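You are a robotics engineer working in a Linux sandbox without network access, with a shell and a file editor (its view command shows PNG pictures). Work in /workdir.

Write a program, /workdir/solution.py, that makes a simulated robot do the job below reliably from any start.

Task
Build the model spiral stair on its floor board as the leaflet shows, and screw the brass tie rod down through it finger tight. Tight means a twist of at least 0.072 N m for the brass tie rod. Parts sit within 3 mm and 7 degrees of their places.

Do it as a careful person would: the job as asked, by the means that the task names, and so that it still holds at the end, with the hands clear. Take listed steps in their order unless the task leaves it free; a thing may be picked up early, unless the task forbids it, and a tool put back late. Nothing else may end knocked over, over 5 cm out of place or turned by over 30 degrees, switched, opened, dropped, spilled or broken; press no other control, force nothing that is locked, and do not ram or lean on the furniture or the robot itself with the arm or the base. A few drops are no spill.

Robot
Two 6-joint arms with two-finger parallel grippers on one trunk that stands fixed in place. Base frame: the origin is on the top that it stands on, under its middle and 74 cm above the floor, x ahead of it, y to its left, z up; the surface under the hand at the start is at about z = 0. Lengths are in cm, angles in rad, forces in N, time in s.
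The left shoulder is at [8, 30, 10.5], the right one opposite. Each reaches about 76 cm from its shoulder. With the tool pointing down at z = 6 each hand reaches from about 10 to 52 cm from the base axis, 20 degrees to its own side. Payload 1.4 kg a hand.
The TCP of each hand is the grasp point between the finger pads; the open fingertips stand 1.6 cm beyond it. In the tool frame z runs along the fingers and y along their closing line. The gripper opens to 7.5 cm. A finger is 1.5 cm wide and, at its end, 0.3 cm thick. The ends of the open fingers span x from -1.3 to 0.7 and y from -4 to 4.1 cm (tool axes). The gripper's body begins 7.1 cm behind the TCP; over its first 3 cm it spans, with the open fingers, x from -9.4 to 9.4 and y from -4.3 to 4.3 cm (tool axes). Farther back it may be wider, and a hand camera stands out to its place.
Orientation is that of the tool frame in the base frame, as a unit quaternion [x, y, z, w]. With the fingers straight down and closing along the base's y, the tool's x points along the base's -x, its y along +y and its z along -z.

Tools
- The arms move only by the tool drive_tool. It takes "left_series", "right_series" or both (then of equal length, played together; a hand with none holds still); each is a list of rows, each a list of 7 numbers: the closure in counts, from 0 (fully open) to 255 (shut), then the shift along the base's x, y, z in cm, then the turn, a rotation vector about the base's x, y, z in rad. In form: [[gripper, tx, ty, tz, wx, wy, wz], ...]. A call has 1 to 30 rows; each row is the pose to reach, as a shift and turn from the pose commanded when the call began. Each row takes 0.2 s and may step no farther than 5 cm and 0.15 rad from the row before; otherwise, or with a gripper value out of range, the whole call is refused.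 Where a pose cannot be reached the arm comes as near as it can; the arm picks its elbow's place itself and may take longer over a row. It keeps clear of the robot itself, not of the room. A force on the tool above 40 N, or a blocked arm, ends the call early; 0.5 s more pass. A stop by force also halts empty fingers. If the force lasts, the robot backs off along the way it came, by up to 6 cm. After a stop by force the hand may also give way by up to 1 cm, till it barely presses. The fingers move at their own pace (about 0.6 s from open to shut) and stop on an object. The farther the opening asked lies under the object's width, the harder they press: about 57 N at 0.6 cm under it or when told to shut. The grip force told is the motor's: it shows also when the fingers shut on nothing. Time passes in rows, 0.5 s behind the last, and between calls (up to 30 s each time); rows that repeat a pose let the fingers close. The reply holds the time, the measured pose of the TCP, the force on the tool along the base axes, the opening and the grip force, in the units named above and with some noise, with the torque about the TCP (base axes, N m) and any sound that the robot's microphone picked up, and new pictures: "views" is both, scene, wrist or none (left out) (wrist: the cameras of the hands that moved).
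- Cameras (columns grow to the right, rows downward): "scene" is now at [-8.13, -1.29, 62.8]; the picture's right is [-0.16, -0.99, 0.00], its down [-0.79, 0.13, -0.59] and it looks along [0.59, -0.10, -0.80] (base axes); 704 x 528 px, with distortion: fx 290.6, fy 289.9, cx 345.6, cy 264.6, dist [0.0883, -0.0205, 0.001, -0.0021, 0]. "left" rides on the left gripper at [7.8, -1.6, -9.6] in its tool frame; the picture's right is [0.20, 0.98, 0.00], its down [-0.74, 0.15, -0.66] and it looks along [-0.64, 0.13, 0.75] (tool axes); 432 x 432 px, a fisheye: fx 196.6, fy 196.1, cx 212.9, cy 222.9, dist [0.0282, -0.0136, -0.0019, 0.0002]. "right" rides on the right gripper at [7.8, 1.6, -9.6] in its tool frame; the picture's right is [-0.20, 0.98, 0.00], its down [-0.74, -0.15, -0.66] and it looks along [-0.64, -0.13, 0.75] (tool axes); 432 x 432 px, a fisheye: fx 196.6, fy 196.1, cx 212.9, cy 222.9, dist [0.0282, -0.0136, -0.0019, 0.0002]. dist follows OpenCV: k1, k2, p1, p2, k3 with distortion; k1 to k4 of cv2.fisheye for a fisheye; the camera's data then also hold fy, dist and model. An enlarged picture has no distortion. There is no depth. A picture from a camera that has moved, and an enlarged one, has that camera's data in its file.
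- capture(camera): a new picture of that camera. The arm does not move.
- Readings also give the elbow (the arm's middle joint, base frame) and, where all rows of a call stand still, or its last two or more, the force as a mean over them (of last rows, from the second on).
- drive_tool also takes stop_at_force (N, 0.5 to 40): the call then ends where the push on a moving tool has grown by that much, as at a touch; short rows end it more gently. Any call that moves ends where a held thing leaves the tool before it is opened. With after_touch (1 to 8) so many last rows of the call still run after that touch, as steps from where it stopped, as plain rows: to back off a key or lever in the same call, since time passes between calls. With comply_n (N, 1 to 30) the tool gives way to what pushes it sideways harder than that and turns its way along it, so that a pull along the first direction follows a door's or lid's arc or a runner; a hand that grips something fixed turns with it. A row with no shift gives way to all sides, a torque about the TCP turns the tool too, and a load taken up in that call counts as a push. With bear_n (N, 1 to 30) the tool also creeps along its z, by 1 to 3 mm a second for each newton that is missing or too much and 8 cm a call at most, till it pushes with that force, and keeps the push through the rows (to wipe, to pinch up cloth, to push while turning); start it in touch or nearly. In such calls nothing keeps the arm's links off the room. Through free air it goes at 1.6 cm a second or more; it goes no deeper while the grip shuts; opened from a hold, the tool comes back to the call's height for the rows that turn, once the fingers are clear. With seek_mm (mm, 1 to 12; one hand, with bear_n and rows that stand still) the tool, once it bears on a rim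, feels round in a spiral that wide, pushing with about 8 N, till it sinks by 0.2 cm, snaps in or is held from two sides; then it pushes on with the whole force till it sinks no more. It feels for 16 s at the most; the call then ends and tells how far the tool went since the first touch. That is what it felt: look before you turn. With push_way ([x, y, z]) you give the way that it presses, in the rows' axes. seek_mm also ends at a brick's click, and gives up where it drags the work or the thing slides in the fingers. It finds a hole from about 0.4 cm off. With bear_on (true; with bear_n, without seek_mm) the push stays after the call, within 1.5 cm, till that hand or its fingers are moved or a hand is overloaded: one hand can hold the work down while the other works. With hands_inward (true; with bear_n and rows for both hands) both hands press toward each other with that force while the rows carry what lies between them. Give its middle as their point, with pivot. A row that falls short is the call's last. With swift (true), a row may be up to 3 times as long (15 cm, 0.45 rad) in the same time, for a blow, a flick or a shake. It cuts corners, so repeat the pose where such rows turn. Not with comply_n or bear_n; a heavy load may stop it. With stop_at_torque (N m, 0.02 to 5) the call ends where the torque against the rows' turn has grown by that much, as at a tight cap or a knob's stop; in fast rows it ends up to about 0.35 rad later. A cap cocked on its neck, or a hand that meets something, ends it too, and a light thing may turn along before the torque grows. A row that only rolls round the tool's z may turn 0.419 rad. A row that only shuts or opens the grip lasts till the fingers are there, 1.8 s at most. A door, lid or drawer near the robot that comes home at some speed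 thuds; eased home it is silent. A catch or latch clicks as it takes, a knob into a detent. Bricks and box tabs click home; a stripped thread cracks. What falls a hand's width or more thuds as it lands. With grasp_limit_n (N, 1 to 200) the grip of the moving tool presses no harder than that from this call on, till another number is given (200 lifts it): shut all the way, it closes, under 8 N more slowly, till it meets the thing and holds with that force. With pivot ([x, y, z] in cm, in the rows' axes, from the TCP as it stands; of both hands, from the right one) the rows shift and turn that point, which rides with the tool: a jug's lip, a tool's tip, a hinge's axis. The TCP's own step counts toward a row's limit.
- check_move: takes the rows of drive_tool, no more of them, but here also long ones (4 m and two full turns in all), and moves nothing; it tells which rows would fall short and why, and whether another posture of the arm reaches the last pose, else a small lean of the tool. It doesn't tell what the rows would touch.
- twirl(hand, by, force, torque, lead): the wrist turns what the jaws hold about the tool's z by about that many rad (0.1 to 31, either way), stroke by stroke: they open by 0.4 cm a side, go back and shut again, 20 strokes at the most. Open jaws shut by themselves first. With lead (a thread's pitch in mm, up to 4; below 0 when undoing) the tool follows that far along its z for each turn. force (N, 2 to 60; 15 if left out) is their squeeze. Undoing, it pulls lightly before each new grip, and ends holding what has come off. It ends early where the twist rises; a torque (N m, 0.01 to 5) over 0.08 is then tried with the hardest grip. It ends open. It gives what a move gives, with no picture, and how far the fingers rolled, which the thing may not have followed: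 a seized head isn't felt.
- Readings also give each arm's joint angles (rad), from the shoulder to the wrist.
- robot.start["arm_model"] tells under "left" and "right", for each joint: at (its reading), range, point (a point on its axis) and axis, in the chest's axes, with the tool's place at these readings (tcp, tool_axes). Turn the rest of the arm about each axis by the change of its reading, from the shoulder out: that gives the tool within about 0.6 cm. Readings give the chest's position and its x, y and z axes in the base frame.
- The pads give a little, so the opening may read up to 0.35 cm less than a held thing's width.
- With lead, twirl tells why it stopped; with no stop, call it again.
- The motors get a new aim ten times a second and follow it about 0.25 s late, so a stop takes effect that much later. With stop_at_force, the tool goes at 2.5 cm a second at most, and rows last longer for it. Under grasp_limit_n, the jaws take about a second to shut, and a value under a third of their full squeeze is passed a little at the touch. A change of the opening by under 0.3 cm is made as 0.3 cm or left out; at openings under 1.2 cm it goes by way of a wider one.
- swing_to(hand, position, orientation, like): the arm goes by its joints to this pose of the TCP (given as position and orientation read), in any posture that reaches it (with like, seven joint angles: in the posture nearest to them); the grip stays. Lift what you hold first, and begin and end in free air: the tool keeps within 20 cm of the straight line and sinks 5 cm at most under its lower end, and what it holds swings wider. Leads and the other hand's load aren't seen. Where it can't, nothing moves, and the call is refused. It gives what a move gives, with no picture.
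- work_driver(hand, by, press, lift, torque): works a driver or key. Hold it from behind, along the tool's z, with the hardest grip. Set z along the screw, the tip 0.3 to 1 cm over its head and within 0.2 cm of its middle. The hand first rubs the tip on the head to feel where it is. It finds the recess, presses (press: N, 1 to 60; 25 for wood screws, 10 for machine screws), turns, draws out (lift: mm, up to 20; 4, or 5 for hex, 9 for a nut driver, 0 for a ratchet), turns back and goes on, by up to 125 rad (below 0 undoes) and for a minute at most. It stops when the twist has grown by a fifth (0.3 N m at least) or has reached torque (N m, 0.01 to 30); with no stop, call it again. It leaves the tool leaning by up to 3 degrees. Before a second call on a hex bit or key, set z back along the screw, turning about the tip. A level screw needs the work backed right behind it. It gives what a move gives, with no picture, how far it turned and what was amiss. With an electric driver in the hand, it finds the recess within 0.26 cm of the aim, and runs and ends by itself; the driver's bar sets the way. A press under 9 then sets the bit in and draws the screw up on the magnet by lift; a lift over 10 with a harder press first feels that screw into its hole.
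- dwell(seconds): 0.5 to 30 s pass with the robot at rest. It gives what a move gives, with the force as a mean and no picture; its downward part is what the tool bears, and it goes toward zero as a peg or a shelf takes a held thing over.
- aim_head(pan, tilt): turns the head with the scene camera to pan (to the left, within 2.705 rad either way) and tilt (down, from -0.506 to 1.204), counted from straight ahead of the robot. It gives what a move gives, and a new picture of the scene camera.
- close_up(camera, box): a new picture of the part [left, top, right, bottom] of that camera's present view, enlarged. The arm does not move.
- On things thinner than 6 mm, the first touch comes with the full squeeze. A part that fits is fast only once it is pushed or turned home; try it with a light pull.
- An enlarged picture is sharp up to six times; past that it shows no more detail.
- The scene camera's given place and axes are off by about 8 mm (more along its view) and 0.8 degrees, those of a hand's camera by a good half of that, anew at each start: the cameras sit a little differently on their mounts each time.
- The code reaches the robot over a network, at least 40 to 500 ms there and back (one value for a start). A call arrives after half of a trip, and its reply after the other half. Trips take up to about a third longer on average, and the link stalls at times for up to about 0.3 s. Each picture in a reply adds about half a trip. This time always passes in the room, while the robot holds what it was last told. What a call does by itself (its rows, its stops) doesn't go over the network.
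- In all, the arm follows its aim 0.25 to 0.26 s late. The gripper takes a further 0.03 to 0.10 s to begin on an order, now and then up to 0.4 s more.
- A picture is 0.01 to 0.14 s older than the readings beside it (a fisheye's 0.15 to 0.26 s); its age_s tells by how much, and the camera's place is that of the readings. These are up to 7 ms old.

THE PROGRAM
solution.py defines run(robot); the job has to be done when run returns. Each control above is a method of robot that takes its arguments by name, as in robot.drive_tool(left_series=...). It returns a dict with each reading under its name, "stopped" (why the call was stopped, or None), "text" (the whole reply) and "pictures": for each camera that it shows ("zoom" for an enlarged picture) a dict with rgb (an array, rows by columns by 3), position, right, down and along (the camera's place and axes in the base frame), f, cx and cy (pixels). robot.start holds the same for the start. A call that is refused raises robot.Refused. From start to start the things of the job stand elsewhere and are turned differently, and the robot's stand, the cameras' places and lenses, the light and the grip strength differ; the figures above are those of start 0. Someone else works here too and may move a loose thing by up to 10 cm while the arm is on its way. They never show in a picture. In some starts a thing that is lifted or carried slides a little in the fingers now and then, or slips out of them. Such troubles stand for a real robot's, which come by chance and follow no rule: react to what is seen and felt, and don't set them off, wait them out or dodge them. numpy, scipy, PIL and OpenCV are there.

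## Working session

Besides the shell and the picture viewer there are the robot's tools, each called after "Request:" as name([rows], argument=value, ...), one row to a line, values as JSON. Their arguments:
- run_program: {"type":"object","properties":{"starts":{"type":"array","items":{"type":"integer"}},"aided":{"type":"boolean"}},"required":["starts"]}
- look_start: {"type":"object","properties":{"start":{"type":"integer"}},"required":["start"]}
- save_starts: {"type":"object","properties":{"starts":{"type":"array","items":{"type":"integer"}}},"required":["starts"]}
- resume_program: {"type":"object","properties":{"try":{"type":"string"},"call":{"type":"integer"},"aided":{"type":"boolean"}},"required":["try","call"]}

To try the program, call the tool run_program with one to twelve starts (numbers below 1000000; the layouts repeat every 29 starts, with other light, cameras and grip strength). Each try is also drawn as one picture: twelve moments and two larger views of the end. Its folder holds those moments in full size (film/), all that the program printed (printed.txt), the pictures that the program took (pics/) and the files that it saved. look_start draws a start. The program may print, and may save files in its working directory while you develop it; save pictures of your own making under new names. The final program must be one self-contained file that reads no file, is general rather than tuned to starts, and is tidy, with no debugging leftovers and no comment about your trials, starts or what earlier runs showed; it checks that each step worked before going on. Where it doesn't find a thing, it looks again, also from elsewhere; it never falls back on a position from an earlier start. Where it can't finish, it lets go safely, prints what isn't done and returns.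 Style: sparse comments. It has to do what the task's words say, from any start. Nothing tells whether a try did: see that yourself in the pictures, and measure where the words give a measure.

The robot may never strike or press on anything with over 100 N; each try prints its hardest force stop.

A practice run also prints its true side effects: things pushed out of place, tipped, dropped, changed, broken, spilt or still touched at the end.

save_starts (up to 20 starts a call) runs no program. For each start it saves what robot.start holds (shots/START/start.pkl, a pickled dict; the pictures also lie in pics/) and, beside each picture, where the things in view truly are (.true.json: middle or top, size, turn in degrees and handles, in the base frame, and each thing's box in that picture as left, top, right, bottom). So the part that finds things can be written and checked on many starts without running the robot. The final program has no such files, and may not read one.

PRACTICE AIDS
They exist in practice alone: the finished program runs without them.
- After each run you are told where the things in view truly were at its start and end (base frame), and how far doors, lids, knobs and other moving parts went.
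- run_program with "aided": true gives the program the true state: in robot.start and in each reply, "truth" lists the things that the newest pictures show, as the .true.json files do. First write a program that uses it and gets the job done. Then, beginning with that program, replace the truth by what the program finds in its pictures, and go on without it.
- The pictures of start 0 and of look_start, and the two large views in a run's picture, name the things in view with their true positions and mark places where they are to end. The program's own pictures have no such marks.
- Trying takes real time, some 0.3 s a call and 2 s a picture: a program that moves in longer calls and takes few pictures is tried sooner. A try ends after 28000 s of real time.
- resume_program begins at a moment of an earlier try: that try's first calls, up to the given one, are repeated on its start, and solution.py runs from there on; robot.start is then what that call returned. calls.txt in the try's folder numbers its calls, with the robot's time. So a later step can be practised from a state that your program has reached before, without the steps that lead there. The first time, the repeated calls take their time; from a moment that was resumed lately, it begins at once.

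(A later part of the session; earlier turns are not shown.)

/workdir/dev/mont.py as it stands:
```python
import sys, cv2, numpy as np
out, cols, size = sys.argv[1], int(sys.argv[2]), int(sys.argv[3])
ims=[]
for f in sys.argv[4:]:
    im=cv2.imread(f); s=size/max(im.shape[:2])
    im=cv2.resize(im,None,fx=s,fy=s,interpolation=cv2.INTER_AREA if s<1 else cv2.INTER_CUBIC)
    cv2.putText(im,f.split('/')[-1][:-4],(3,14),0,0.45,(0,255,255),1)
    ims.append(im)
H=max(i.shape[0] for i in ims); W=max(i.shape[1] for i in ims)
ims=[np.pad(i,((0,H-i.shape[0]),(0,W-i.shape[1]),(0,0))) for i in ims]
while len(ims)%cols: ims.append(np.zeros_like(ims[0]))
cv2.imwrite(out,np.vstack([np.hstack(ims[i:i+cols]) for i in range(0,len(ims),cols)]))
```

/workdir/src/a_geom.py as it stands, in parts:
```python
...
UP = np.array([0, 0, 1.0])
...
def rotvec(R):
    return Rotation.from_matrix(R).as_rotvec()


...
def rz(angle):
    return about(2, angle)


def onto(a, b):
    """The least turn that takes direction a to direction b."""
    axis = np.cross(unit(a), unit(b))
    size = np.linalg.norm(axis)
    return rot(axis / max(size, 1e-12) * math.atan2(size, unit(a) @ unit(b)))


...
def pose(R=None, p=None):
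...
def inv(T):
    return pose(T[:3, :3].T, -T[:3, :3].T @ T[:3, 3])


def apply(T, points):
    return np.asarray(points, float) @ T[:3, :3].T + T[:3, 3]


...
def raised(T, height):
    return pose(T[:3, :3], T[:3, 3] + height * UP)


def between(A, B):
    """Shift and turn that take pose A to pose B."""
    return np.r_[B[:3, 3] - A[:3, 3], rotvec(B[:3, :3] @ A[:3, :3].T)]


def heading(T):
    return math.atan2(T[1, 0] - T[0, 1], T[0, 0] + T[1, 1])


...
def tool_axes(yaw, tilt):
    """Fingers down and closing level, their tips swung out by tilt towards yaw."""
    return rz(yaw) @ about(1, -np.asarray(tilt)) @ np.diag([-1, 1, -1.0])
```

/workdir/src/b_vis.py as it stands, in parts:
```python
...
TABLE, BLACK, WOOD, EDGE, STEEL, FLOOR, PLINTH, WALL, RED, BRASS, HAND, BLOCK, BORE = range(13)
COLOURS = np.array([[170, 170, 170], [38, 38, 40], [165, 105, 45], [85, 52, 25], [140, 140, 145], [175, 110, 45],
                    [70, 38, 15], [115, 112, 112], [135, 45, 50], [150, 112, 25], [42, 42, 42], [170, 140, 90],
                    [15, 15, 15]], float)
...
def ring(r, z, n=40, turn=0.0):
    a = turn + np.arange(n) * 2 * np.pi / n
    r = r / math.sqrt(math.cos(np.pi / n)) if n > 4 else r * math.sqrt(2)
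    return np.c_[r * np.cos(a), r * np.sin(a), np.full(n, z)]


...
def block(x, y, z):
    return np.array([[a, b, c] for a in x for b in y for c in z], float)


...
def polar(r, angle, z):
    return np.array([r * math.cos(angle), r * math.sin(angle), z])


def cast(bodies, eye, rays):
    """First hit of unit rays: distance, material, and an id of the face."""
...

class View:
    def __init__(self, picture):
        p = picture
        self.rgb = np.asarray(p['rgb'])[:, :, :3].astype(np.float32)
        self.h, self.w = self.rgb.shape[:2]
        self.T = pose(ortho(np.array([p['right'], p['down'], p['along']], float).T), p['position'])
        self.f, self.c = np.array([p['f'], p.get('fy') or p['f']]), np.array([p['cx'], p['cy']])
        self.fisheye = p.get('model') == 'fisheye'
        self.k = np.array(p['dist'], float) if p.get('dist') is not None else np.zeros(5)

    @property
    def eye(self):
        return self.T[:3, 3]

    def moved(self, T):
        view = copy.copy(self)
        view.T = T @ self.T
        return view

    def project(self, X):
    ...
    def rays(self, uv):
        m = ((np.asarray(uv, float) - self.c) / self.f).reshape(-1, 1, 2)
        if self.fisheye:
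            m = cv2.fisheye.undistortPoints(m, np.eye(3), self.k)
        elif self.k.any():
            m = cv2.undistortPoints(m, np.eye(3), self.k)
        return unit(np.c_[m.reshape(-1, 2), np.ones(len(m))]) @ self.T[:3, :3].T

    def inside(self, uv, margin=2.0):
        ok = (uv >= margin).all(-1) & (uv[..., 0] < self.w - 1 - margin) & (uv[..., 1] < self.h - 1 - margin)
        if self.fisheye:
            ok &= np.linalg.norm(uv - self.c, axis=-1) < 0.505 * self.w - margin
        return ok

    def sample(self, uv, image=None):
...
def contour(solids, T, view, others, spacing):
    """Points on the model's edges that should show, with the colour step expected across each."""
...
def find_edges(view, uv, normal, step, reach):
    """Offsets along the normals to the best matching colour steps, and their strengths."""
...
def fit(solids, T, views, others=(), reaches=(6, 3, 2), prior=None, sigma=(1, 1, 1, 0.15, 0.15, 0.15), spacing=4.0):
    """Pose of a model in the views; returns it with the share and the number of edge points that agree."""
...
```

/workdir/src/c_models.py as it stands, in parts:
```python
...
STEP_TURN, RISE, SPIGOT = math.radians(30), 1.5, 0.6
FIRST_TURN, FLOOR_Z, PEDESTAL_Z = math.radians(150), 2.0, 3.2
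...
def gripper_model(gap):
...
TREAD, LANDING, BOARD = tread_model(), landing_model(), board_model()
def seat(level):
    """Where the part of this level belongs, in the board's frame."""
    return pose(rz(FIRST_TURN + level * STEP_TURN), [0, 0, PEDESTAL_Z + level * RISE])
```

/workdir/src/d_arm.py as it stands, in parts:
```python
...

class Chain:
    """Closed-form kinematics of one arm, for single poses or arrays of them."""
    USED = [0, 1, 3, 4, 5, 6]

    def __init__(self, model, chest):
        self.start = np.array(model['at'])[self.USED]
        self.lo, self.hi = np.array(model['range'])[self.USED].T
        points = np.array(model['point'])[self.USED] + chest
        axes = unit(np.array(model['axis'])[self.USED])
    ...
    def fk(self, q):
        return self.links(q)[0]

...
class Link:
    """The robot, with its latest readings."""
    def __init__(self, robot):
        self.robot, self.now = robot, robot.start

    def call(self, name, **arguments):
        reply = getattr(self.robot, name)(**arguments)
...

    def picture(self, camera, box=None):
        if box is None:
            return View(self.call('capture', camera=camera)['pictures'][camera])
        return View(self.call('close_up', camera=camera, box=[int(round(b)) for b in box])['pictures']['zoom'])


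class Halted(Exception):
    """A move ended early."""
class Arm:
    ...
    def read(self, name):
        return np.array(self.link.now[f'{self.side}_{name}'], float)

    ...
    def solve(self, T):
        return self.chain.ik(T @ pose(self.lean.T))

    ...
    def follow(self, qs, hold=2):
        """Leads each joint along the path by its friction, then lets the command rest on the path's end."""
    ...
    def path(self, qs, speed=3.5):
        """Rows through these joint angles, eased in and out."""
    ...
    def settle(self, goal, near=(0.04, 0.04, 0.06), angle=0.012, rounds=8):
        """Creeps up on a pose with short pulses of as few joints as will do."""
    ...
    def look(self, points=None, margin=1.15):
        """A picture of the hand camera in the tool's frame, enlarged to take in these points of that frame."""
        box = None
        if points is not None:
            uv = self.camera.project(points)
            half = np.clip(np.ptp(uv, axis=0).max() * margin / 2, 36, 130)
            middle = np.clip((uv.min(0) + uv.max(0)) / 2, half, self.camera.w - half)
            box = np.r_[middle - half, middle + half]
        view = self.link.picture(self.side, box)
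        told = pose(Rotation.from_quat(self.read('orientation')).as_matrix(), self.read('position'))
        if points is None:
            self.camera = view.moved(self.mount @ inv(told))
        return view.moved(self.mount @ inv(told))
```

```bash
cd /workdir/src && python3 - <<'E'
p='d_arm.py'; s=open(p).read()
s=s.replace('''        view = self.link.picture(self.side, box)
        told = pose(Rotation.from_quat(self.read('orientation')).as_matrix(), self.read('position'))
        if points is None:
            self.camera = view.moved(self.mount @ inv(told))
        return view.moved(self.mount @ inv(told))
''','''        view = self.link.picture(self.side, box)
        return view.moved(self.mount @ inv(self.chain.fk(self.joints)))

    def calibrate(self):
        """Finds where the camera really sits, from the fingers in its pictures."""
        self.camera = self.look()
        for gap, reaches in ((None, (16, 12, 8, 5, 3, 2)), (OPEN, (8, 5, 3, 2))):
            if gap is None:
                views = [self.camera]
            else:
                self.grip(gap)
                views = [self.look(), self.look(block([-3, 0.4], [-gap / 2 - 0.5, gap / 2 + 0.5], [-2, 1.6]))]
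            F, share, _ = fit(gripper_model(self.gap), np.eye(4), views, (), reaches, None,
                              (1, 1, 1, 0.007, 0.007, 0.007), 2.5)
            DBG.say('mount', self.side, between(np.eye(4), F) * [1, 1, 1, 57, 57, 57], share)  #D
            if share > 0.5:
                self.mount, self.camera = inv(F) @ self.mount, self.camera.moved(inv(F))
''')
s=s.replace('''class Chain:''','''OPEN = 3.8


class Chain:''',1)
s=s.replace('''        self.link.now = ''','''        self.link.now = ''')
s=s.replace('''    def picture(self, camera, box=None):
        if box is None:
            return View(self.call('capture', camera=camera)['pictures'][camera])
        return View(self.call('close_up', camera=camera, box=[int(round(b)) for b in box])['pictures']['zoom'])
''','''    def picture(self, camera, box=None):
        if box is None:
            picture = self.call('capture', camera=camera)['pictures'][camera]
        else:
            picture = self.call('close_up', camera=camera, box=[int(round(b)) for b in box])['pictures']['zoom']
        return View(picture, self.white[camera])
''')
s=s.replace('''        self.robot, self.now = robot, robot.start
''','''        self.robot, self.now = robot, robot.start
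        self.white = {camera: table_colour(picture['rgb']) for camera, picture in robot.start['pictures'].items()}
''')
open(p,'w').write(s)
p='b_vis.py'; s=open(p).read()
s=s.replace('''class View:
    def __init__(self, picture):
        p = picture
        self.rgb = np.asarray(p['rgb'])[:, :, :3].astype(np.float32)
''','''def table_colour(rgb):
    """The commonest bright and greyish colour of a picture."""
    c = np.asarray(rgb, float)[::3, ::3, :3].reshape(-1, 3)
    c = c[(np.ptp(c, axis=1) < 0.25 * c.max(1)) & (c.max(1) > 70)]
    return np.median(c[c.sum(1) >= np.percentile(c.sum(1), 40)], axis=0)


class View:
    """A picture, balanced to the table's colour, with its camera."""

    def __init__(self, picture, white):
        p = picture
        self.rgb = (np.asarray(p['rgb'])[:, :, :3] * (COLOURS[TABLE] / white)).astype(np.float32)
''')
open(p,'w').write(s)
E
cat > c_search.py <<'E'
# ---------------------------------------------------------------- finding things on the table

def evidence(view, hiding=()):
    """Maps from -1 to 1 of how wooden and how black each pixel is; 0 where something known is in the way."""
    r, g, b = np.moveaxis(cv2.GaussianBlur(view.rgb, (0, 0), 0.6), 2, 0)
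    total = r + g + b
    orange = 2 * np.minimum(1.3 * (r - g), g - b) / (total + 40)
    wood = np.clip((orange - 0.13) / 0.08, -1, 1)
    dark = np.minimum(np.clip((250 - total) / 70, -1, 1), -wood)
    uv = np.stack(np.meshgrid(np.arange(view.w), np.arange(view.h)), -1)
    shown = view.inside(uv, 1).astype(np.float32)
    if hiding:
        coarse = uv[1::3, 1::3]
        free = np.isinf(cast(hiding, view.eye, view.rays(coarse.reshape(-1, 2)))[0]).reshape(coarse.shape[:2])
        shown *= cv2.resize(free.astype(np.float32), (view.w, view.h)) > 0.9
    return {'wood': wood * shown, 'dark': dark * shown, 'rail': cv2.dilate(wood, np.ones((5, 5))) * shown}


def part_pattern(a0, a1, rail):
    """Groups of a part's points, each with its map and weight."""
    fan = np.linspace(a0 + 0.13, a1 - 0.13, 2 if a1 < 0.5 else 5)
    beside = [polar(r, a + side * 0.6 / r, 0.2) for r in (2.5, 3.7, 5) for a, side in ((a0, -1), (a1, 1))]
    return [('wood', 0.3, [polar(r, a, 0.3) for r in (2.6, 3.8, 5.0) for a in fan]),
            ('dark', 0.3, list(ring(0.7, 0.9, 6))),
            ('wood', -0.2, beside + [polar(6.4, a, 0.2) for a in fan]),
            ('dark', -0.15, list(ring(1.9, 0.6, 8))),
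            ('rail', 0.05, [polar(6, a, z) for a, z in rail])]


def board_pattern():
    across = np.linspace(-7, 7, 6)
    return [('wood', 0.35, [[x, y, FLOOR_Z] for x in (-8, -4, 4, 7) for y in (-7, -3.5, 0, 8)]),
            ('dark', 0.2, list(ring(0.6, 2.7, 6))),
            ('wood', -0.15, [[-10.5, t, 1] for t in across] + [[t, 10.5, 1] for t in across]),
            ('wood', -0.3, [[8.5, t, 4.5] for t in across] + [[t, -8.5, 4.5] for t in np.linspace(-1, 7, 6)])]


TREAD_PATTERN = part_pattern(-STEP_TURN / 2, STEP_TURN / 2, [(-0.15, 5.4), (0, 5.83), (0.15, 6.26)])
LANDING_PATTERN = part_pattern(-STEP_TURN / 2, 2 * STEP_TURN, [(0, 5.83), (0.45, 6.59), (0.9, 6.59)])
BOARD_PATTERN = board_pattern()


def search(pattern, view, maps, low, high, rest=np.eye(4), cell=0.3, turns=60, most=12):
    """Best poses, with their scores, of a thing that rests on the table between two corners."""
    groups = [(name, weight / len(points), apply(rest, points)) for name, weight, points in pattern]
    pad = int(max(np.linalg.norm(points[:, :2], axis=1).max() for _, _, points in groups) / cell) + 2
    nx, ny = (np.subtract(high, low) / cell).astype(int) + 1
    x, y = np.meshgrid(low[0] + np.arange(-pad, nx + pad) * cell, low[1] + np.arange(-pad, ny + pad) * cell, indexing='ij')
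    layers = {}
    best, best_turn = np.full((nx, ny), -9, np.float32), np.zeros((nx, ny))
    for turn in np.arange(turns) * 2 * np.pi / turns:
        score = np.zeros((nx, ny), np.float32)
        for name, weight, points in groups:
            for i, j, k in np.round(points @ rz(turn).T / cell).astype(int):
                if (name, weight, k) not in layers:
                    uv = view.project(np.stack([x, y, np.full(x.shape, k * cell)], -1))
                    layers[name, weight, k] = np.float32(weight) * view.sample(uv, maps[name])
                score += layers[name, weight, k][pad + i:pad + i + nx, pad + j:pad + j + ny]
        best_turn[score > best] = turn
        best = np.maximum(best, score)
    found = []
    for _ in range(most):
        i, j = np.unravel_index(best.argmax(), best.shape)
        top = np.where(np.hypot(x - x[pad + i, 0], y - y[0, pad + j])[pad:-pad, pad:-pad] < 2, best, -9)
        ii, jj = np.nonzero(top > best[i, j] - 0.02)
        turn = np.angle(np.exp(1j * best_turn[ii, jj]).sum())
        found.append((float(best[i, j]), pose(rz(turn), [low[0] + ii.mean() * cell, low[1] + jj.mean() * cell, 0]) @ rest))
        best[top > -9] = -9
    return found
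E
cat > z_dbg.py <<'E'
import pickle, time, os
np.set_printoptions(precision=2, suppress=True, linewidth=220)
class Dbg:
    def __init__(self):
        self.log = []; self.n = 0; self.k = 0; self.t = 0; self.level = 2; self.data = []; self.truth = None; self.quiet = False
    def call(self, name, args, reply):
        self.n += 1; self.t = reply.get('t', self.t)
        if reply.get('truth'): self.truth = reply['truth']
        self.log.append((name, args, {k: v for k, v in reply.items() if k not in ('pictures', 'truth')}))
        if reply.get('stopped'): self.say('STOPPED', reply['stopped'])
        txt = reply.get('text', '')
        for line in txt.split('\n'):
            if any(w in line.lower() for w in ('sound', 'heard', 'thud', 'click', 'crack', 'short', 'slip', 'slid')): self.say('TEXT', line[:200])
    def say(self, *a, level=1):
        if level <= self.level: print(f'[{self.n} {self.t:.0f}s]', *[round(float(x), 3) if isinstance(x, (float, np.floating)) else x for x in a])
    def draw(self, tag, views, bodies, hidden=()):
        if self.quiet: return
        ims = []
        for view in views:
            k = 1.5 if view.w < 500 else 1
            im = cv2.resize(np.clip(np.ascontiguousarray(view.rgb[:, :, ::-1]) * 1.15, 0, 255).astype(np.uint8), None, fx=k, fy=k, interpolation=cv2.INTER_CUBIC)
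            for i, (S, T) in enumerate(bodies):
                c = contour(S, T, view, [b for j, b in enumerate(bodies) if j != i] + list(hidden), 5.0)
                if not c: continue
                uv = view.project(apply(T, c['local']))
                off, st = find_edges(view, uv, c['normal'], c['step'], 3)
                for u, o, s in zip(uv, off, st):
                    cv2.circle(im, tuple(np.round(((u + 0.5) * k - 0.5) * 16).astype(int)), 16, (0, 255, 0) if abs(o) < 1.3 and s > 7 else (255, 0, 255), -1, cv2.LINE_AA, 4)
            ims.append(im)
        H = max(i.shape[0] for i in ims)
        cv2.imwrite(f'd{self.n:04d}_{tag}.jpg', np.hstack([np.pad(i, ((0, H - i.shape[0]), (0, 0), (0, 0))) for i in ims]), [cv2.IMWRITE_JPEG_QUALITY, 88])
    def keep(self, tag, views, **info):
        vs = []
        for v in views:
            v = copy.copy(v); v.rgb = cv2.imencode('.png', np.clip(v.rgb, 0, 255).round().astype(np.uint8))[1]; vs.append(v.__dict__)
        self.data.append((tag, self.n, vs, info))
    def save(self):
        pickle.dump((self.log, self.data), open('data.pkl', 'wb'))
DBG = Dbg()
E
cat > x_exp4.py <<'E'
def show(T): return np.r_[T[:3, 3], np.degrees([heading(T), math.atan2(T[0, 2], T[2, 2]), math.atan2(T[1, 2], T[2, 2])])]
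def level(arm, T_local, share=1.0):
    tool = arm.tool
    R = onto((tool @ T_local)[:3, 2], UP)
    arm.lean = arm.lean @ tool[:3, :3].T @ R @ tool[:3, :3]
    DBG.say('lean', np.degrees(rotvec(arm.lean)))
def run(robot):
    t0 = time.time()
    link = Link(robot)
    arm = Arm(link, 'right')
    try:
        arm.calibrate()
        tread = pose(rz(np.radians(-127)), [18.76, -7.12, 0])
        board = pose(rz(0), [32.5, -8, 0])
        tilt = 0.4
        G = pose(tool_axes(np.radians(-132), tilt)); G[:3, 3] = np.array([0, 0, 0.62]) - G[:3, :3] @ [0.05, 0, 1.53]
        arm.follow(arm.path([arm.solve(pose(tool_axes(0.3, 0.35), [36, -25, 15])), arm.solve(pose(tool_axes(1.4, 0.35), [22, -10, 14])), arm.solve(raised(tread @ G, 7))]))
        grip = lambda: [(gripper_model(arm.gap), np.eye(4))]
        v = arm.look(); tool = arm.tool; w = v.moved(tool)
        c = search(TREAD_PATTERN, w, evidence(w, [(gripper_model(arm.gap), tool)]), tread[:2, 3] - 5, tread[:2, 3] + 5, most=2)
        DBG.say([(s, show(T)) for s, T in c])
        L, share, n = fit(TREAD, inv(tool) @ c[0][1], [v], grip(), (10, 6, 3, 2), spacing=2)
        DBG.draw('hover', [v], [(TREAD, L)] + grip()); DBG.say('tread', show(tool @ L), share, n)
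        level(arm, L)
        for h in (3.0, 0.0):
            tread = arm.tool @ L
            goal = raised(tread @ G, h)
            arm.line(goal); arm.settle(goal, (0.08, 0.08, 0.06), 0.02)
            L = inv(arm.tool) @ tread
            vs = [arm.look(), arm.look(apply(L, block([-1.2, 5], [-1.3, 1.3], [0, 2.1])))]
            L, share, n = fit(TREAD, L, vs[:1], grip(), (6, 3, 2), spacing=2)
            L, share, n = fit(TREAD, L, vs, grip(), (6, 3, 2))
            DBG.draw('near', vs, [(TREAD, L)] + grip()); DBG.say('tread', show(arm.tool @ L), share, n)
            level(arm, L); DBG.say('tread', show(arm.tool @ L))
        DBG.say('grasp miss', between(inv(L), G))
        arm.grip(0, grasp_limit_n=30)
        DBG.say('gap', arm.gap, arm.read('gripper_force'))
        def held(L, others=[]):
            vs = [arm.look(), arm.look(apply(L, block([-1.2, 4], [-1.3, 1.3], [-1.5, 2.1])))]
            L, share, n = fit(TREAD, L, vs[:1], grip() + others, (6, 3, 2), spacing=2)
            L, share, n = fit(TREAD, L, vs, grip() + others, (6, 3, 2))
            DBG.draw('held', vs, [(TREAD, L)] + grip()); DBG.say('held', between(G, inv(L)) * [10, 10, 10, 57, 57, 57], share, n)
            return L
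        L = held(L)
        arm.line(raised(arm.tool, 8))
        L = held(L)
        goal = board @ seat(0)
        arm.follow(arm.path([arm.solve(raised(goal, 5.5) @ inv(L))]))
        v = arm.look(); tool = arm.tool; w = v.moved(tool)
        c = search(BOARD_PATTERN, w, evidence(w, [(gripper_model(arm.gap), tool), (TREAD, tool @ L)]), board[:2, 3] - 4, board[:2, 3] + 4, most=2)
        DBG.say([(s, show(T)) for s, T in c])
        B, share, n = fit(BOARD, inv(tool) @ c[0][1], [v], grip() + [(TREAD, L)], (20, 14, 10, 6, 3, 2), spacing=3)
        DBG.draw('board', [v], [(BOARD, B), (TREAD, L)] + grip()); DBG.say('board', show(tool @ B), share, n)
        level(arm, B)
        board = arm.tool @ B
        for h in (2.0, 0.85, 0.85, 0.55, 0.3, 0.1, 0.0):
            goal = raised(board @ seat(0), h) @ inv(L)
            if np.linalg.norm(between(arm.tool, goal)[:3]) > 0.5: arm.line(goal)
            ok = arm.settle(goal, (0.03, 0.03, 0.05), rounds=8 if h > 0.6 else 4)
            B = inv(arm.tool) @ board
            vs = [arm.look(), arm.look(np.vstack([apply(L, block([-1.2, 3], [-1.3, 1.3], [0, 2.1])), apply(B, block([-1.4, 1.4], [-1.4, 1.4], [2, 3]))]))]
            for use in (vs[:1], vs):
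                L, s1, n1 = fit(TREAD, L, use, grip() + [(BOARD, B)], (5, 3, 2))
                B, s2, n2 = fit(BOARD, B, use, grip() + [(TREAD, L)], (5, 3, 2))
            DBG.draw('place', vs, [(BOARD, B), (TREAD, L)] + grip())
            DBG.keep('place', vs, L=L, B=B, gap=arm.gap)
            level(arm, B)
            board = arm.tool @ B
            DBG.say('H', h, ok, 'rel', show(inv(B @ seat(0)) @ L), s1, s2, 'board', show(board), 'held', between(G, inv(L)) * [10, 10, 10, 57, 57, 57], 'F', arm.read('contact_force'))
        arm.grip(3.2)
        vs = [arm.look(), arm.look(np.vstack([apply(L, block([-1.2, 3], [-1.3, 1.3], [0, 2.1])), apply(B, block([-1.4, 1.4], [-1.4, 1.4], [2, 3]))]))]
        for use in (vs[:1], vs):
            L, s1, n1 = fit(TREAD, L, use, grip() + [(BOARD, B)], (5, 3, 2))
            B, s2, n2 = fit(BOARD, B, use, grip() + [(TREAD, L)], (5, 3, 2))
        DBG.draw('free', vs, [(BOARD, B), (TREAD, L)] + grip())
        DBG.say('released rel', show(inv(B @ seat(0)) @ L), s1, s2)
        arm.line(raised(arm.tool, 6))
    finally:
        DBG.save()
        print('real', time.time() - t0)
E
cat > ../build.sh <<'E'
#!/bin/bash
# usage: build.sh [experiment file]
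cd /workdir/src
cat a_geom.py b_vis.py c_models.py c_search.py d_arm.py $(ls e_*.py f_*.py 2>/dev/null) z_dbg.py $1 > ../solution.py
python3 -m py_compile ../solution.py
E
chmod +x ../build.sh; ../build.sh x_exp4.py
```

```text
(no output)
```

Request:
run_program(starts=[0], aided=true)

```text
start 0: the program ran to its end; ended at 123 s after 81 calls; force stops 0; side effects: none; picture: runs/007_start0/film.png
truly, at the start (base frame, cm): stair floor board middle [32.5, -8.0, 3.2], turned -90.0 degrees; stair tread middle [44.3, 15.2, 3.3], turned -130.0 degrees; stair tread middle [15.7, -24.9, 3.3], turned -155.0 degrees; stair tread middle [34.1, 8.7, 3.3], turned 165.0 degrees; stair tread middle [23.8, 8.8, 3.3], turned 57.0 degrees; stair tread middle [17.0, 18.1, 3.3], turned -55.0 degrees; stair tread middle [42.8, -29.6, 3.3], turned 51.0 degrees; stair tread middle [17.2, -9.2, 3.3], turned -127.0 degrees; stair tread middle [26.7, -26.8, 3.3], turned 8.0 degrees; stair tread middle [33.4, 23.6, 3.3], turned -114.0 degrees; stair landing middle [47.1, -1.9, 3.4], turned -101.0 degrees; brass tie rod middle [25.4, 19.1, 9.6], turned 90.0 degrees; fire log pack middle [35.0, 35.0, 0.9], turned -82.0 degrees; brick panel pack middle [24.5, 35.0, 0.8], turned -10.0 degrees; brown card box right lid wing middle [32.5, 45.9, 0.2], turned to 0.0 degrees (shut 90.0, open 0.0); brown card box right back ear middle [23.8, 44.8, 0.2], turned to 0.0 degrees (shut 90.0, open 0.0)
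truly, at the end (base frame, cm): stair floor board middle [32.5, -8.0, 3.2], turned -90.0 degrees; stair tread middle [44.3, 15.2, 3.3], turned -130.0 degrees; stair tread middle [15.7, -24.9, 3.3], turned -155.0 degrees; stair tread middle [34.1, 8.7, 3.3], turned 165.0 degrees; stair tread middle [23.8, 8.8, 3.3], turned 57.0 degrees; stair tread middle [17.0, 18.1, 3.3], turned -55.0 degrees; stair tread middle [42.8, -29.6, 3.3], turned 51.0 degrees; stair tread middle [30.3, -6.6, 6.5], turned 148.0 degrees; stair tread middle [26.7, -26.8, 3.3], turned 8.0 degrees; stair tread middle [33.4, 23.6, 3.3], turned -114.0 degrees; stair landing middle [47.1, -1.9, 3.4], turned -101.0 degrees; brass tie rod middle [25.4, 19.1, 9.6], turned 90.0 degrees; fire log pack middle [35.0, 35.0, 0.9], turned -82.0 degrees; brick panel pack middle [24.5, 35.0, 0.8], turned -10.0 degrees; brown card box right lid wing middle [32.5, 45.9, 0.2], turned to 0.0 degrees (shut 90.0, open 0.0); brown card box right back ear middle [23.8, 44.8, 0.2], turned to 0.0 degrees (shut 90.0, open 0.0)
truly, parts that move: brown card box right lid wing turns from 90 (shut) to 0 (open) degrees: 0 at the start, 0 to 0 on the way, 0 at the end; brown card box right back ear turns from 90 (shut) to 0 (open) degrees: 0 at the start, 0 to 0 on the way, 0 at the end
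 0.    0.    0.   -3.11  0.   -5.44] got [-1.11  0.48 -0.03 -0.64 -1.08 -4.87] slack [ 0.    0.    0.   23.19  0.   13.98]
[65 99s] lean [-2.47  1.56  1.04]
[65 99s] H 0.3 False rel [ 0.04  0.06  0.28  0.03 -0.72 -0.51] 0.576 0.922 board [33.22 -7.9   0.06  1.74  0.   -0.  ] held [-0.54 -0.22 -1.09 -0.63 -0.32 -1.07] F [-1.2  0.3  0.1]
[65 99s]     settle [ 0.36  0.24 -1.83  0.11 -0.87 -0.03]
[66 102s]       pulse [ 0.    5.93  0.   -3.28  0.   -1.27] got [ 0.33  8.73  0.15 -2.23 -0.21 -0.45] slack [ 0.   11.25  0.   26.19  0.   14.32]
[66 102s]     settle [ 0.42  0.12  0.94  0.36 -1.16 -0.07]
[67 104s]       pulse [ 0.   -3.25  0.    0.    2.59  5.57] got [ -0.64 -11.41   0.38   2.16   0.74   4.17] slack [ 0.   30.92  0.    0.   18.82 17.55]
[67 104s]     settle [ 0.3   0.25 -2.56 -0.04 -0.78  0.2 ]
[68 106s]       pulse [ 0.    8.22  0.   -3.58  0.   -1.6 ] got [ 0.06  1.97 -0.47 -0.44 -1.44 -7.31] slack [ 0.    9.57  0.   26.82  0.   17.32]
[68 106s]     settle [ 0.25  0.25 -2.06  0.11 -0.83 -0.22]
[69 107s]       pulse [ 0.    6.59  0.   -2.99  0.    0.  ] got [ 0.26 -0.06  1.01 -1.04 -0.07  0.08] slack [ 0.   13.32  0.   29.96  0.    0.  ]
[71 107s] lean [-2.45  1.57  1.03]
[71 107s] H 0.1 False rel [ 0.03  0.05  0.28  0.25 -0.57 -0.34] 0.58 0.912 board [33.23 -7.93  0.06  1.69  0.   -0.  ] held [-0.28 -0.45 -1.17 -0.46 -0.43 -1.03] F [-0.1  0.5  0.6]
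[71 107s]     settle [ 0.3   0.29 -2.9   0.03 -0.66 -0.25]
[72 111s]       pulse [ 0.    9.3   0.   -3.83  0.    0.  ] got [ 0.56  9.78 -0.58 -2.23  0.45  0.55] slack [ 0.   19.32  0.   31.13  0.    0.  ]
[72 111s]     settle [ 0.22  0.03 -0.    0.3  -0.94 -0.24]
[73 112s]       pulse [0.   0.   0.   0.   2.6  7.18] got [ 0.75 -0.06 -0.52  1.55  1.53  8.31] slack [ 0.    0.    0.    0.   19.93 18.39]
[73 112s]     settle [ 0.49 -0.18 -0.11  0.21 -0.98  0.18]
[74 114s]       pulse [0.   0.   0.   0.   3.48 2.82] got [-1.33 -0.28  0.24 -0.01 -0.56  3.61] slack [ 0.    0.    0.    0.   20.57 17.71]
[74 114s]     settle [ 0.35 -0.01 -0.12  0.1  -1.02  0.44]
[75 116s]       pulse [ 0.    0.    0.    0.    0.   -3.93] got [ 1.62  0.01  0.01  0.02  0.08 -2.18] slack [ 0.    0.    0.    0.    0.   13.89]
[77 116s] lean [-2.36  1.55  0.99]
[77 116s] H 0.0 False rel [-0.04 -0.02 -0.05 -1.97 -0.25 -0.17] 0.86 0.883 board [33.2  -7.88  0.1   1.82  0.   -0.  ] held [ 0.34  0.21 -0.93  0.05 -0.89  0.57] F [-0.3 -0.1  0.1]
[80 119s] released rel [-0.04 -0.02 -0.06 -1.94  0.24 -0.02] 0.882 0.898
real 127.17008066177368
```

```bash
cd /workdir/runs/007_start0; cut -c1-200 printed.txt | head -120; ls
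```

```text
[1 0s] mount right [ 0.9  -0.36 -1.45 -0.12  0.46  0.09] 0.979
[4 2s] mount right [ 0.03 -0.   -0.01 -0.37  1.09  0.08] 0.918
[6 10s] [(0.9731007218360901, array([  19.66,   -6.52,    0.  , -126.  ,    0.  ,    0.  ])), (0.29186001420021057, array([ 14.06,  -7.92,   0.  , -36.  ,   0.  ,   0.  ]))]
[6 10s] tread [  19.68   -6.36    0.17 -125.29   -1.83   -1.21] 0.971 236
[6 10s] lean [-1.86  0.85  0.79]
[7 13s]     settle [ 1.14 -0.07  0.22  0.35 -0.33  0.07]
[8 15s]       pulse [ -5.62   0.     0.     0.    -4.72 -10.45] got [-4.55  0.36 -0.68  0.5  -3.81 -8.77] slack [11.  0.  0.  0. 11. 11.]
[8 15s]     settle [ 0.22  0.05  0.06  0.21 -0.31 -0.19]
[10 15s] tread [  19.37   -6.46    0.11 -125.47    0.3    -0.18] 0.947 609
[10 15s] lean [-1.63  1.09  0.69]
[10 15s] tread [  19.4    -6.48    0.1  -125.47    0.      0.  ]
[11 18s]     settle [ 0.26  0.76  0.63  0.52 -0.26 -0.21]
[12 20s]       pulse [ 0.    0.    0.   -4.67  0.    5.37] got [ 1.11 -0.01  0.15 -4.32  0.24  5.47] slack [ 0.  0.  0. 14.  0. 11.]
[12 20s]     settle [ 0.17 -0.14  0.49  0.35 -0.24  0.01]
[14 20s] tread [  19.37   -6.43    0.11 -125.55   -0.04    0.1 ] 0.889 601
[14 20s] lean [-1.65  0.99  0.7 ]
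[14 20s] tread [  19.37   -6.43    0.11 -125.55    0.      0.  ]
[14 20s] grasp miss [-0.03 -0.03  0.05  0.    0.01 -0.  ]
[15 23s] gap 1.94 8.6
[17 23s] held [ 0.99 -0.18 -0.78 -0.2  -0.1   0.49] 0.891 538
[20 27s] held [ 1.1  -0.23 -0.94 -0.28 -0.21  0.55] 0.816 489
[22 33s] [(0.8726420402526855, array([33.  , -8.1 ,  0.  ,  0.86,  0.  ,  0.  ])), (0.4605797231197357, array([30.75, -4.5 ,  0.  , 90.  ,  0.  ,  0.  ]))]
[22 33s] board [33.39 -8.06  0.02  1.72 -0.89  0.73] 0.977 386
[22 33s] lean [-2.55  1.6   1.07]
[23 37s]     settle [ 1.33  0.52  1.43  0.2  -0.41  0.26]
[24 38s]       pulse [  0.    -3.45   0.    -5.81   0.   -10.5 ] got [-0.34 -0.81  1.25 -1.41  0.2  -6.88] slack [ 0.   17.    0.   14.21  0.   12.01]
[24 38s]     settle [ 1.13  0.92  1.45  0.32 -0.33 -0.07]
[25 40s]       pulse [ 0.   -3.58  0.   -5.59  0.    0.  ] got [ 0.52  0.03 -0.57 -6.51  0.21 -0.17] slack [ 0.   18.58  0.   16.85  0.    0.  ]
[25 40s]     settle [-0.04 -0.34  0.95  0.06 -0.02 -0.1 ]
[26 42s]       pulse [ 0.   -2.64  0.    0.    0.   -5.39] got [-0.18  0.36 -0.65  0.49 -0.34 -6.17] slack [ 0.   22.19  0.    0.    0.   14.18]
[26 42s]     settle [-0.19 -0.13  0.89  0.2  -0.   -0.42]
[27 44s]       pulse [0. 0. 0. 0. 0. 0.] got [ 0.43  0.07 -0.08 -0.06 -0.12  0.2 ] slack [0. 0. 0. 0. 0. 0.]
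[27 44s]     settle [-0.11 -0.29  0.89  0.19 -0.   -0.44]
[28 45s]       pulse [ 0.    0.    0.    0.    0.   -2.17] got [ 0.38  0.44 -0.37  0.31 -0.42 -6.41] slack [ 0.    0.    0.    0.    0.   13.72]
[28 45s]     settle [-0.09 -0.19  0.94  0.33  0.   -0.8 ]
[29 47s]       pulse [ 0.   -3.11  0.    2.08  3.72 13.44] got [-0.54 -0.56  0.43  1.5   0.77  8.45] slack [ 0.   25.19  0.   14.   11.   10.94]
[29 47s]     settle [ 0.18  0.02  0.96  0.22 -0.08 -0.31]
[30 49s]       pulse [ 0.   -3.01  0.    0.    0.    0.  ] got [-0.47 -4.45  0.58 -0.53 -0.29 -0.42] slack [ 0.   28.19  0.    0.    0.    0.  ]
[30 49s]     settle [ 0.02  0.05 -0.34  0.05  0.1  -0.31]
[32 49s] lean [-2.59  1.74  1.09]
[32 49s] H 2.0 True rel [ 0.1   0.    2.    1.73  0.18 -0.26] 0.545 0.89 board [33.21 -7.91  0.04  1.71  0.   -0.  ] held [-0.07 -0.18 -1.04 -0.48 -0.4  -0.84] F [ 1.2  0.2 -0.5]
[33 52s]     settle [ 0.36  1.06  1.68  0.2  -0.33 -0.14]
[34 54s]       pulse [ 0.   -4.83  0.   -2.88 -2.54  2.62] got [-0.23 -1.88  0.18 -0.19 -1.83  2.62] slack [ 0.   27.33  0.   16.3  11.55 13.94]
[34 54s]     settle [ 0.48  0.73  1.14 -0.   -0.33 -0.03]
[35 56s]       pulse [ 0.   -3.09  0.   -2.69  0.    3.46] got [-1.3  -2.58  0.62 -6.06 -0.23  2.  ] slack [ 0.   29.1   0.   19.3   0.   13.94]
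[35 56s]     settle [-0.76  0.05  0.18 -0.37 -0.01  0.14]
[36 58s]       pulse [ 0.    0.    0.    2.05 -3.68 -2.7 ] got [-1.48  0.95 -1.11  7.17 -2.78 -1.21] slack [ 0.    0.    0.   14.35 11.97 11.17]
[36 58s]     settle [ 0.24  1.08  0.58 -0.18 -0.4   0.11]
[37 59s]       pulse [ 0.    0.    0.   -3.83 -3.56  0.  ] got [-0.01 -0.6   0.65 -3.05 -8.86 -0.22] slack [ 0.    0.    0.   17.28 12.51  0.  ]
[37 59s]     settle [ 0.77 -0.41  0.55 -0.63 -0.58 -0.09]
[38 61s]       pulse [0.   0.   0.   0.   6.26 4.68] got [ 0.09  0.25 -0.14  0.26  2.41  5.03] slack [ 0.    0.    0.    0.   12.77 14.82]
[38 61s]     settle [ 0.62 -0.31  0.57 -0.64 -0.54  0.21]
[39 63s]       pulse [0.   0.   0.   0.   4.13 0.  ] got [-0.98 -0.06  0.08 -0.06  0.68 -0.69] slack [ 0.    0.    0.    0.   15.08  0.  ]
[39 63s]     settle [ 0.33  0.07  0.56 -0.6  -0.51  0.25]
[40 64s]       pulse [ 0.    0.    0.   -1.81  0.   -5.95] got [ 2.99  0.15 -0.29 -3.5   0.66 -6.28] slack [ 0.    0.    0.   17.74  0.   12.07]
[40 64s]     settle [ 0.15 -1.    0.32 -0.57 -0.3  -0.24]
[41 66s]       pulse [0.   0.   0.   2.09 5.27 0.  ] got [ 1.09  0.29  0.08  3.63 10.19  0.57] slack [ 0.    0.    0.   11.27 18.53  0.  ]
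[43 66s] lean [-2.53  1.58  1.07]
[43 66s] H 0.85 False rel [-0.14  0.09  0.79 -0.01  0.21  0.09] 0.626 0.929 board [33.18 -7.83  0.07  1.93  0.   -0.  ] held [ 0.25 -0.01 -1.22 -0.43 -0.55 -1.  ] F [-0.3 -1.1 -0.2]
[43 66s]     settle [-0.72  1.42  0.64  0.01  0.22  0.01]
[44 70s]       pulse [ 0.    0.    0.    0.   -7.06  8.07] got [-1.46 -0.13  0.14 -0.08 -5.17  8.03] slack [ 0.    0.    0.    0.    9.33 14.61]
[44 70s]     settle [-0.36  0.83  0.73 -0.38 -0.    0.4 ]
[45 71s]       pulse [ 0.   -2.6   0.    0.   -5.65 -2.67] got [ 0.79 -4.36 -0.59  0.21 -4.74 -0.46] slack [ 0.   29.4   0.    0.   10.46 11.87]
[45 71s]     settle [ 0.08 -0.18 -0.78 -0.73  0.03  0.22]
[46 73s]       pulse [ 0.    0.    0.    0.    0.   -5.37] got [ 0.66 -0.19  0.62 -0.38  0.02 -4.37] slack [ 0.    0.    0.    0.    0.   14.87]
[46 73s]     settle [ 0.23 -0.12 -0.69 -0.63  0.06 -0.04]
[47 75s]       pulse [ 0.    0.    0.    0.    0.   -3.88] got [-0.86 -0.27  0.6   0.57 -0.17 -4.89] slack [ 0.    0.    0.    0.    0.   15.47]
[47 75s]     settle [ 0.21  0.5  -0.57 -0.49  0.04 -0.25]
[48 76s]       pulse [0.   0.   0.   0.   0.   7.05] got [-0.34  0.47 -0.17  0.21 -0.03  2.48] slack [ 0.    0.    0.    0.    0.   14.63]
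[48 76s]     settle [ 0.19  0.5  -0.45 -0.53  0.   -0.1 ]
[49 78s]       pulse [0.   0.   0.   0.   0.   6.48] got [-1.82 -0.19  0.15  0.01 -0.42  6.32] slack [ 0.    0.    0.    0.    0.   17.38]
[49 78s]     settle [-0.04  0.69 -0.45 -0.69 -0.05  0.32]
[50 80s]       pulse [ 0.    0.    0.    0.   -3.21  0.  ] got [ 1.79  0.14  0.15  0.    0.18 -0.12] slack [ 0.    0.    0.    0.   11.01  0.  ]
[50 80s]     settle [ 0.37  0.28 -0.37 -0.67 -0.05  0.22]
[51 82s]       pulse [ 0.    0.    0.   -1.86  0.   -2.5 ] got [ 0.13  0.12 -0.1  -0.05  0.1  -6.73] slack [ 0.    0.    0.   16.73  0.   14.86]
[53 82s] lean [-2.49  1.58  1.05]
[53 82s] H 0.85 False rel [ 0.04  0.02  0.89  0.15 -0.17  0.5 ] 0.606 0.918 board [33.2  -7.88  0.07  1.82  0.   -0.  ] held [ 0.38 -0.1  -1.16 -0.35 -0.61 -0.9 ] F [-0.1 -0.6 -1. ]
[53 82s]     settle [ 0.45  0.14 -3.35 -0.51  0.09 -0.15]
[54 85s]       pulse [ 0.   10.99  0.   -4.08  0.   -3.4 ] got [-2.2  15.93 -0.65 -5.55 -0.21 -6.32] slack [ 0.   17.    0.   19.73  0.   12.33]
[54 85s]     settle [-0.68  0.44  1.34 -0.01 -0.29 -0.36]
[55 87s]       pulse [ 0.   -4.65  0.    2.37 -2.95  6.42] got [-0.25 -6.66  0.47  0.87 -1.7   9.23] slack [ 0.   28.35  0.   10.35 14.4  17.48]
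[55 87s]     settle [-0.4  -0.07 -0.61 -0.49 -0.18  0.1 ]
[56 89s]       pulse [ 0.    0.    0.    0.   -3.18 -8.5 ] got [-0.99 -0.06  0.1  -0.37 -5.83 -8.59] slack [ 0.    0.    0.    0.   15.15 10.58]
[56 89s]     settle [-0.16 -0.23 -0.55 -0.53 -0.32 -0.41]
[57 90s]       pulse [ 0.    0.    0.    0.    0.   -2.15] got [ 0.89  0.06 -0.26  0.3   1.2   1.3 ] slack [ 0.    0.    0.    0.    0.   10.52]
[59 90s] lean [-2.53  1.55  1.07]
[59 90s] H 0.55 False rel [ 0.14 -0.02  0.62  0.58 -0.74  0.33] 0.618 0.946 board [33.23 -7.91  0.06  1.71  0.   -0.  ] held [-0.25 -0.48 -1.27 -0.39 -0.39 -1.01] F [-0.4 -0.7  0.3]
[59 90s]     settle [ 0.94 -0.62 -3.27 -0.64 -0.49 -0.58]
[60 94s]       pulse [ 0.   10.78  0.   -3.1   8.3   6.49] got [-0.69 15.43 -0.26 -0.87  6.16  4.79] slack [ 0.   14.04  0.   18.85 15.58 15.79]
[60 94s]     settle [ 0.55  0.47  1.55  0.04 -0.91 -0.15]
[61 95s]       pulse [ 0.   -4.52  0.   -2.09  0.    0.  ] got [ 1.5  -0.26 -0.44  0.18  0.64 -0.35] slack [ 0.   27.14  0.   20.19  0.    0.  ]
[61 95s]     settle [ 0.72  0.09  1.33  0.05 -0.86 -0.24]
[62 97s]       pulse [ 0.   -4.36  0.    0.    4.69  8.83] got [-0.8  -5.17  0.84  0.7   1.42  7.6 ] slack [ 0.   31.4   0.    0.   16.86 16.82]
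[62 97s]     settle [ 0.62  0.28 -0.08 -0.2  -0.7   0.23]
[63 99s]       pulse [ 0.    0.    0.   -3.11  0.   -5.44] got [-1.11  0.48 -0.03 -0.64 -1.08 -4.87] slack [ 0.    0.    0.   23.19  0.   13.98]
[65 99s] lean [-2.47  1.56  1.04]
[65 99s] H 0.3 False rel [ 0.04  0.06  0.28  0.03 -0.72 -0.51] 0.576 0.922 board [33.22 -7.9   0.06  1.74  0.   -0.  ] held [-0.54 -0.22 -1.09 -0.63 -0.32 -1.07] F [-1.2  0.3  0.1]
[65 99s]     settle [ 0.36  0.24 -1.83  0.11 -0.87 -0.03]
[66 102s]       pulse [ 0.    5.93  0.   -3.28  0.   -1.27] got [ 0.33  8.73  0.15 -2.23 -0.21 -0.45] slack [ 0.   11.25  0.   26.19  0.   14.32]
[66 102s]     settle [ 0.42  0.12  0.94  0.36 -1.16 -0.07]
[67 104s]       pulse [ 0.   -3.25  0.    0.    2.59  5.57] got [ -0.64 -11.41   0.38   2.16   0.74   4.17] slack [ 0.   30.92  0.    0.   18.82 17.55]
[67 104s]     settle [ 0.3   0.25 -2.56 -0.04 -0.78  0.2 ]
[68 106s]       pulse [ 0.    8.22  0.   -3.58  0.   -1.6 ] got [ 0.06  1.97 -0.47 -0.44 -1.44 -7.31] slack [ 0.    9.57  0.   26.82  0.   17.32]
[68 106s]     settle [ 0.25  0.25 -2.06  0.11 -0.83 -0.22]
[69 107s]       pulse [ 0.    6.59  0.   -2.99  0.    0.  ] got [ 0.26 -0.06  1.01 -1.04 -0.07  0.08] slack [ 0.   13.32  0.   29.96  0.    0.  ]
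[71 107s] lean [-2.45  1.57  1.03]
[71 107s] H 0.1 False rel [ 0.03  0.05  0.28  0.25 -0.57 -0.34] 0.58 0.912 board [33.23 -7.93  0.06  1.69  0.   -0.  ] held [-0.28 -0.45 -1.17 -0.46 -0.43 -1.03] F [-0.1  0.5  0.6]
[71 107s]     settle [ 0.3   0.29 -2.9   0.03 -0.66 -0.25]
[72 111s]       pulse [ 0.    9.3   0.   -3.83  0.    0.  ] got [ 0.56  9.78 -0.58 -2.23  0.45  0.55] slack [ 0.   19.32  0.   31.13  0.    0.  ]
[72 111s]     settle [ 0.22  0.03 -0.    0.3  -0.94 -0.24]
[73 112s]       pulse [0.   0.   0.   0.   2.6  7.18] got [ 0.75 -0.06 -0.52  1.55  1.53  8.31] slack [ 0.    0.    0.    0.   19.93 18.39]
[73 112s]     settle [ 0.49 -0.18 -0.11  0.21 -0.98  0.18]
[74 114s]       pulse [0.   0.   0.   0.   3.48 2.82] got [-1.33 -0.28  0.24 -0.01 -0.56  3.61] slack [ 0.    0.    0.    0.   20.57 17.71]
[74 114s]     settle [ 0.35 -0.01 -0.12  0.1  -1.02  0.44]
[75 116s]       pulse [ 0.    0.    0.    0.    0.   -3.93] got [ 1.62  0.01  0.01  0.02  0.08 -2.18] slack [ 0.    0.    0.    0.    0.   13.89]
[77 116s] lean [-2.36  1.55  0.99]
[77 116s] H 0.0 False rel [-0.04 -0.02 -0.05 -1.97 -0.25 -0.17] 0.86 0.883 board [33.2  -7.88  0.1   1.82  0.   -0.  ] held [ 0.34  0.21 -0.93  0.05 -0.89  0.57] F [-0.3 -0.1  0.1]
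[80 119s] released rel [-0.04 -0.02 -0.06 -1.94  0.24 -0.02] 0.882 0.898
real 127.17008066177368
calls.txt
d0006_hover.jpg
d0010_near.jpg
d0014_near.jpg
d0017_held.jpg
d0020_held.jpg
d0022_board.jpg
d0032_place.jpg
d0043_place.jpg
d0053_place.jpg
d0059_place.jpg
d0065_place.jpg
d0071_place.jpg
d0077_place.jpg
d0080_free.jpg
data.pkl
film
film.png
pics
printed.txt
solution.py
```

```bash
cd /workdir/runs/007_start0; python3 /workdir/dev/mont.py /tmp/m.png 1 1296 d0020_held.jpg d0053_place.jpg d0077_place.jpg
```

```text
(no output)
```

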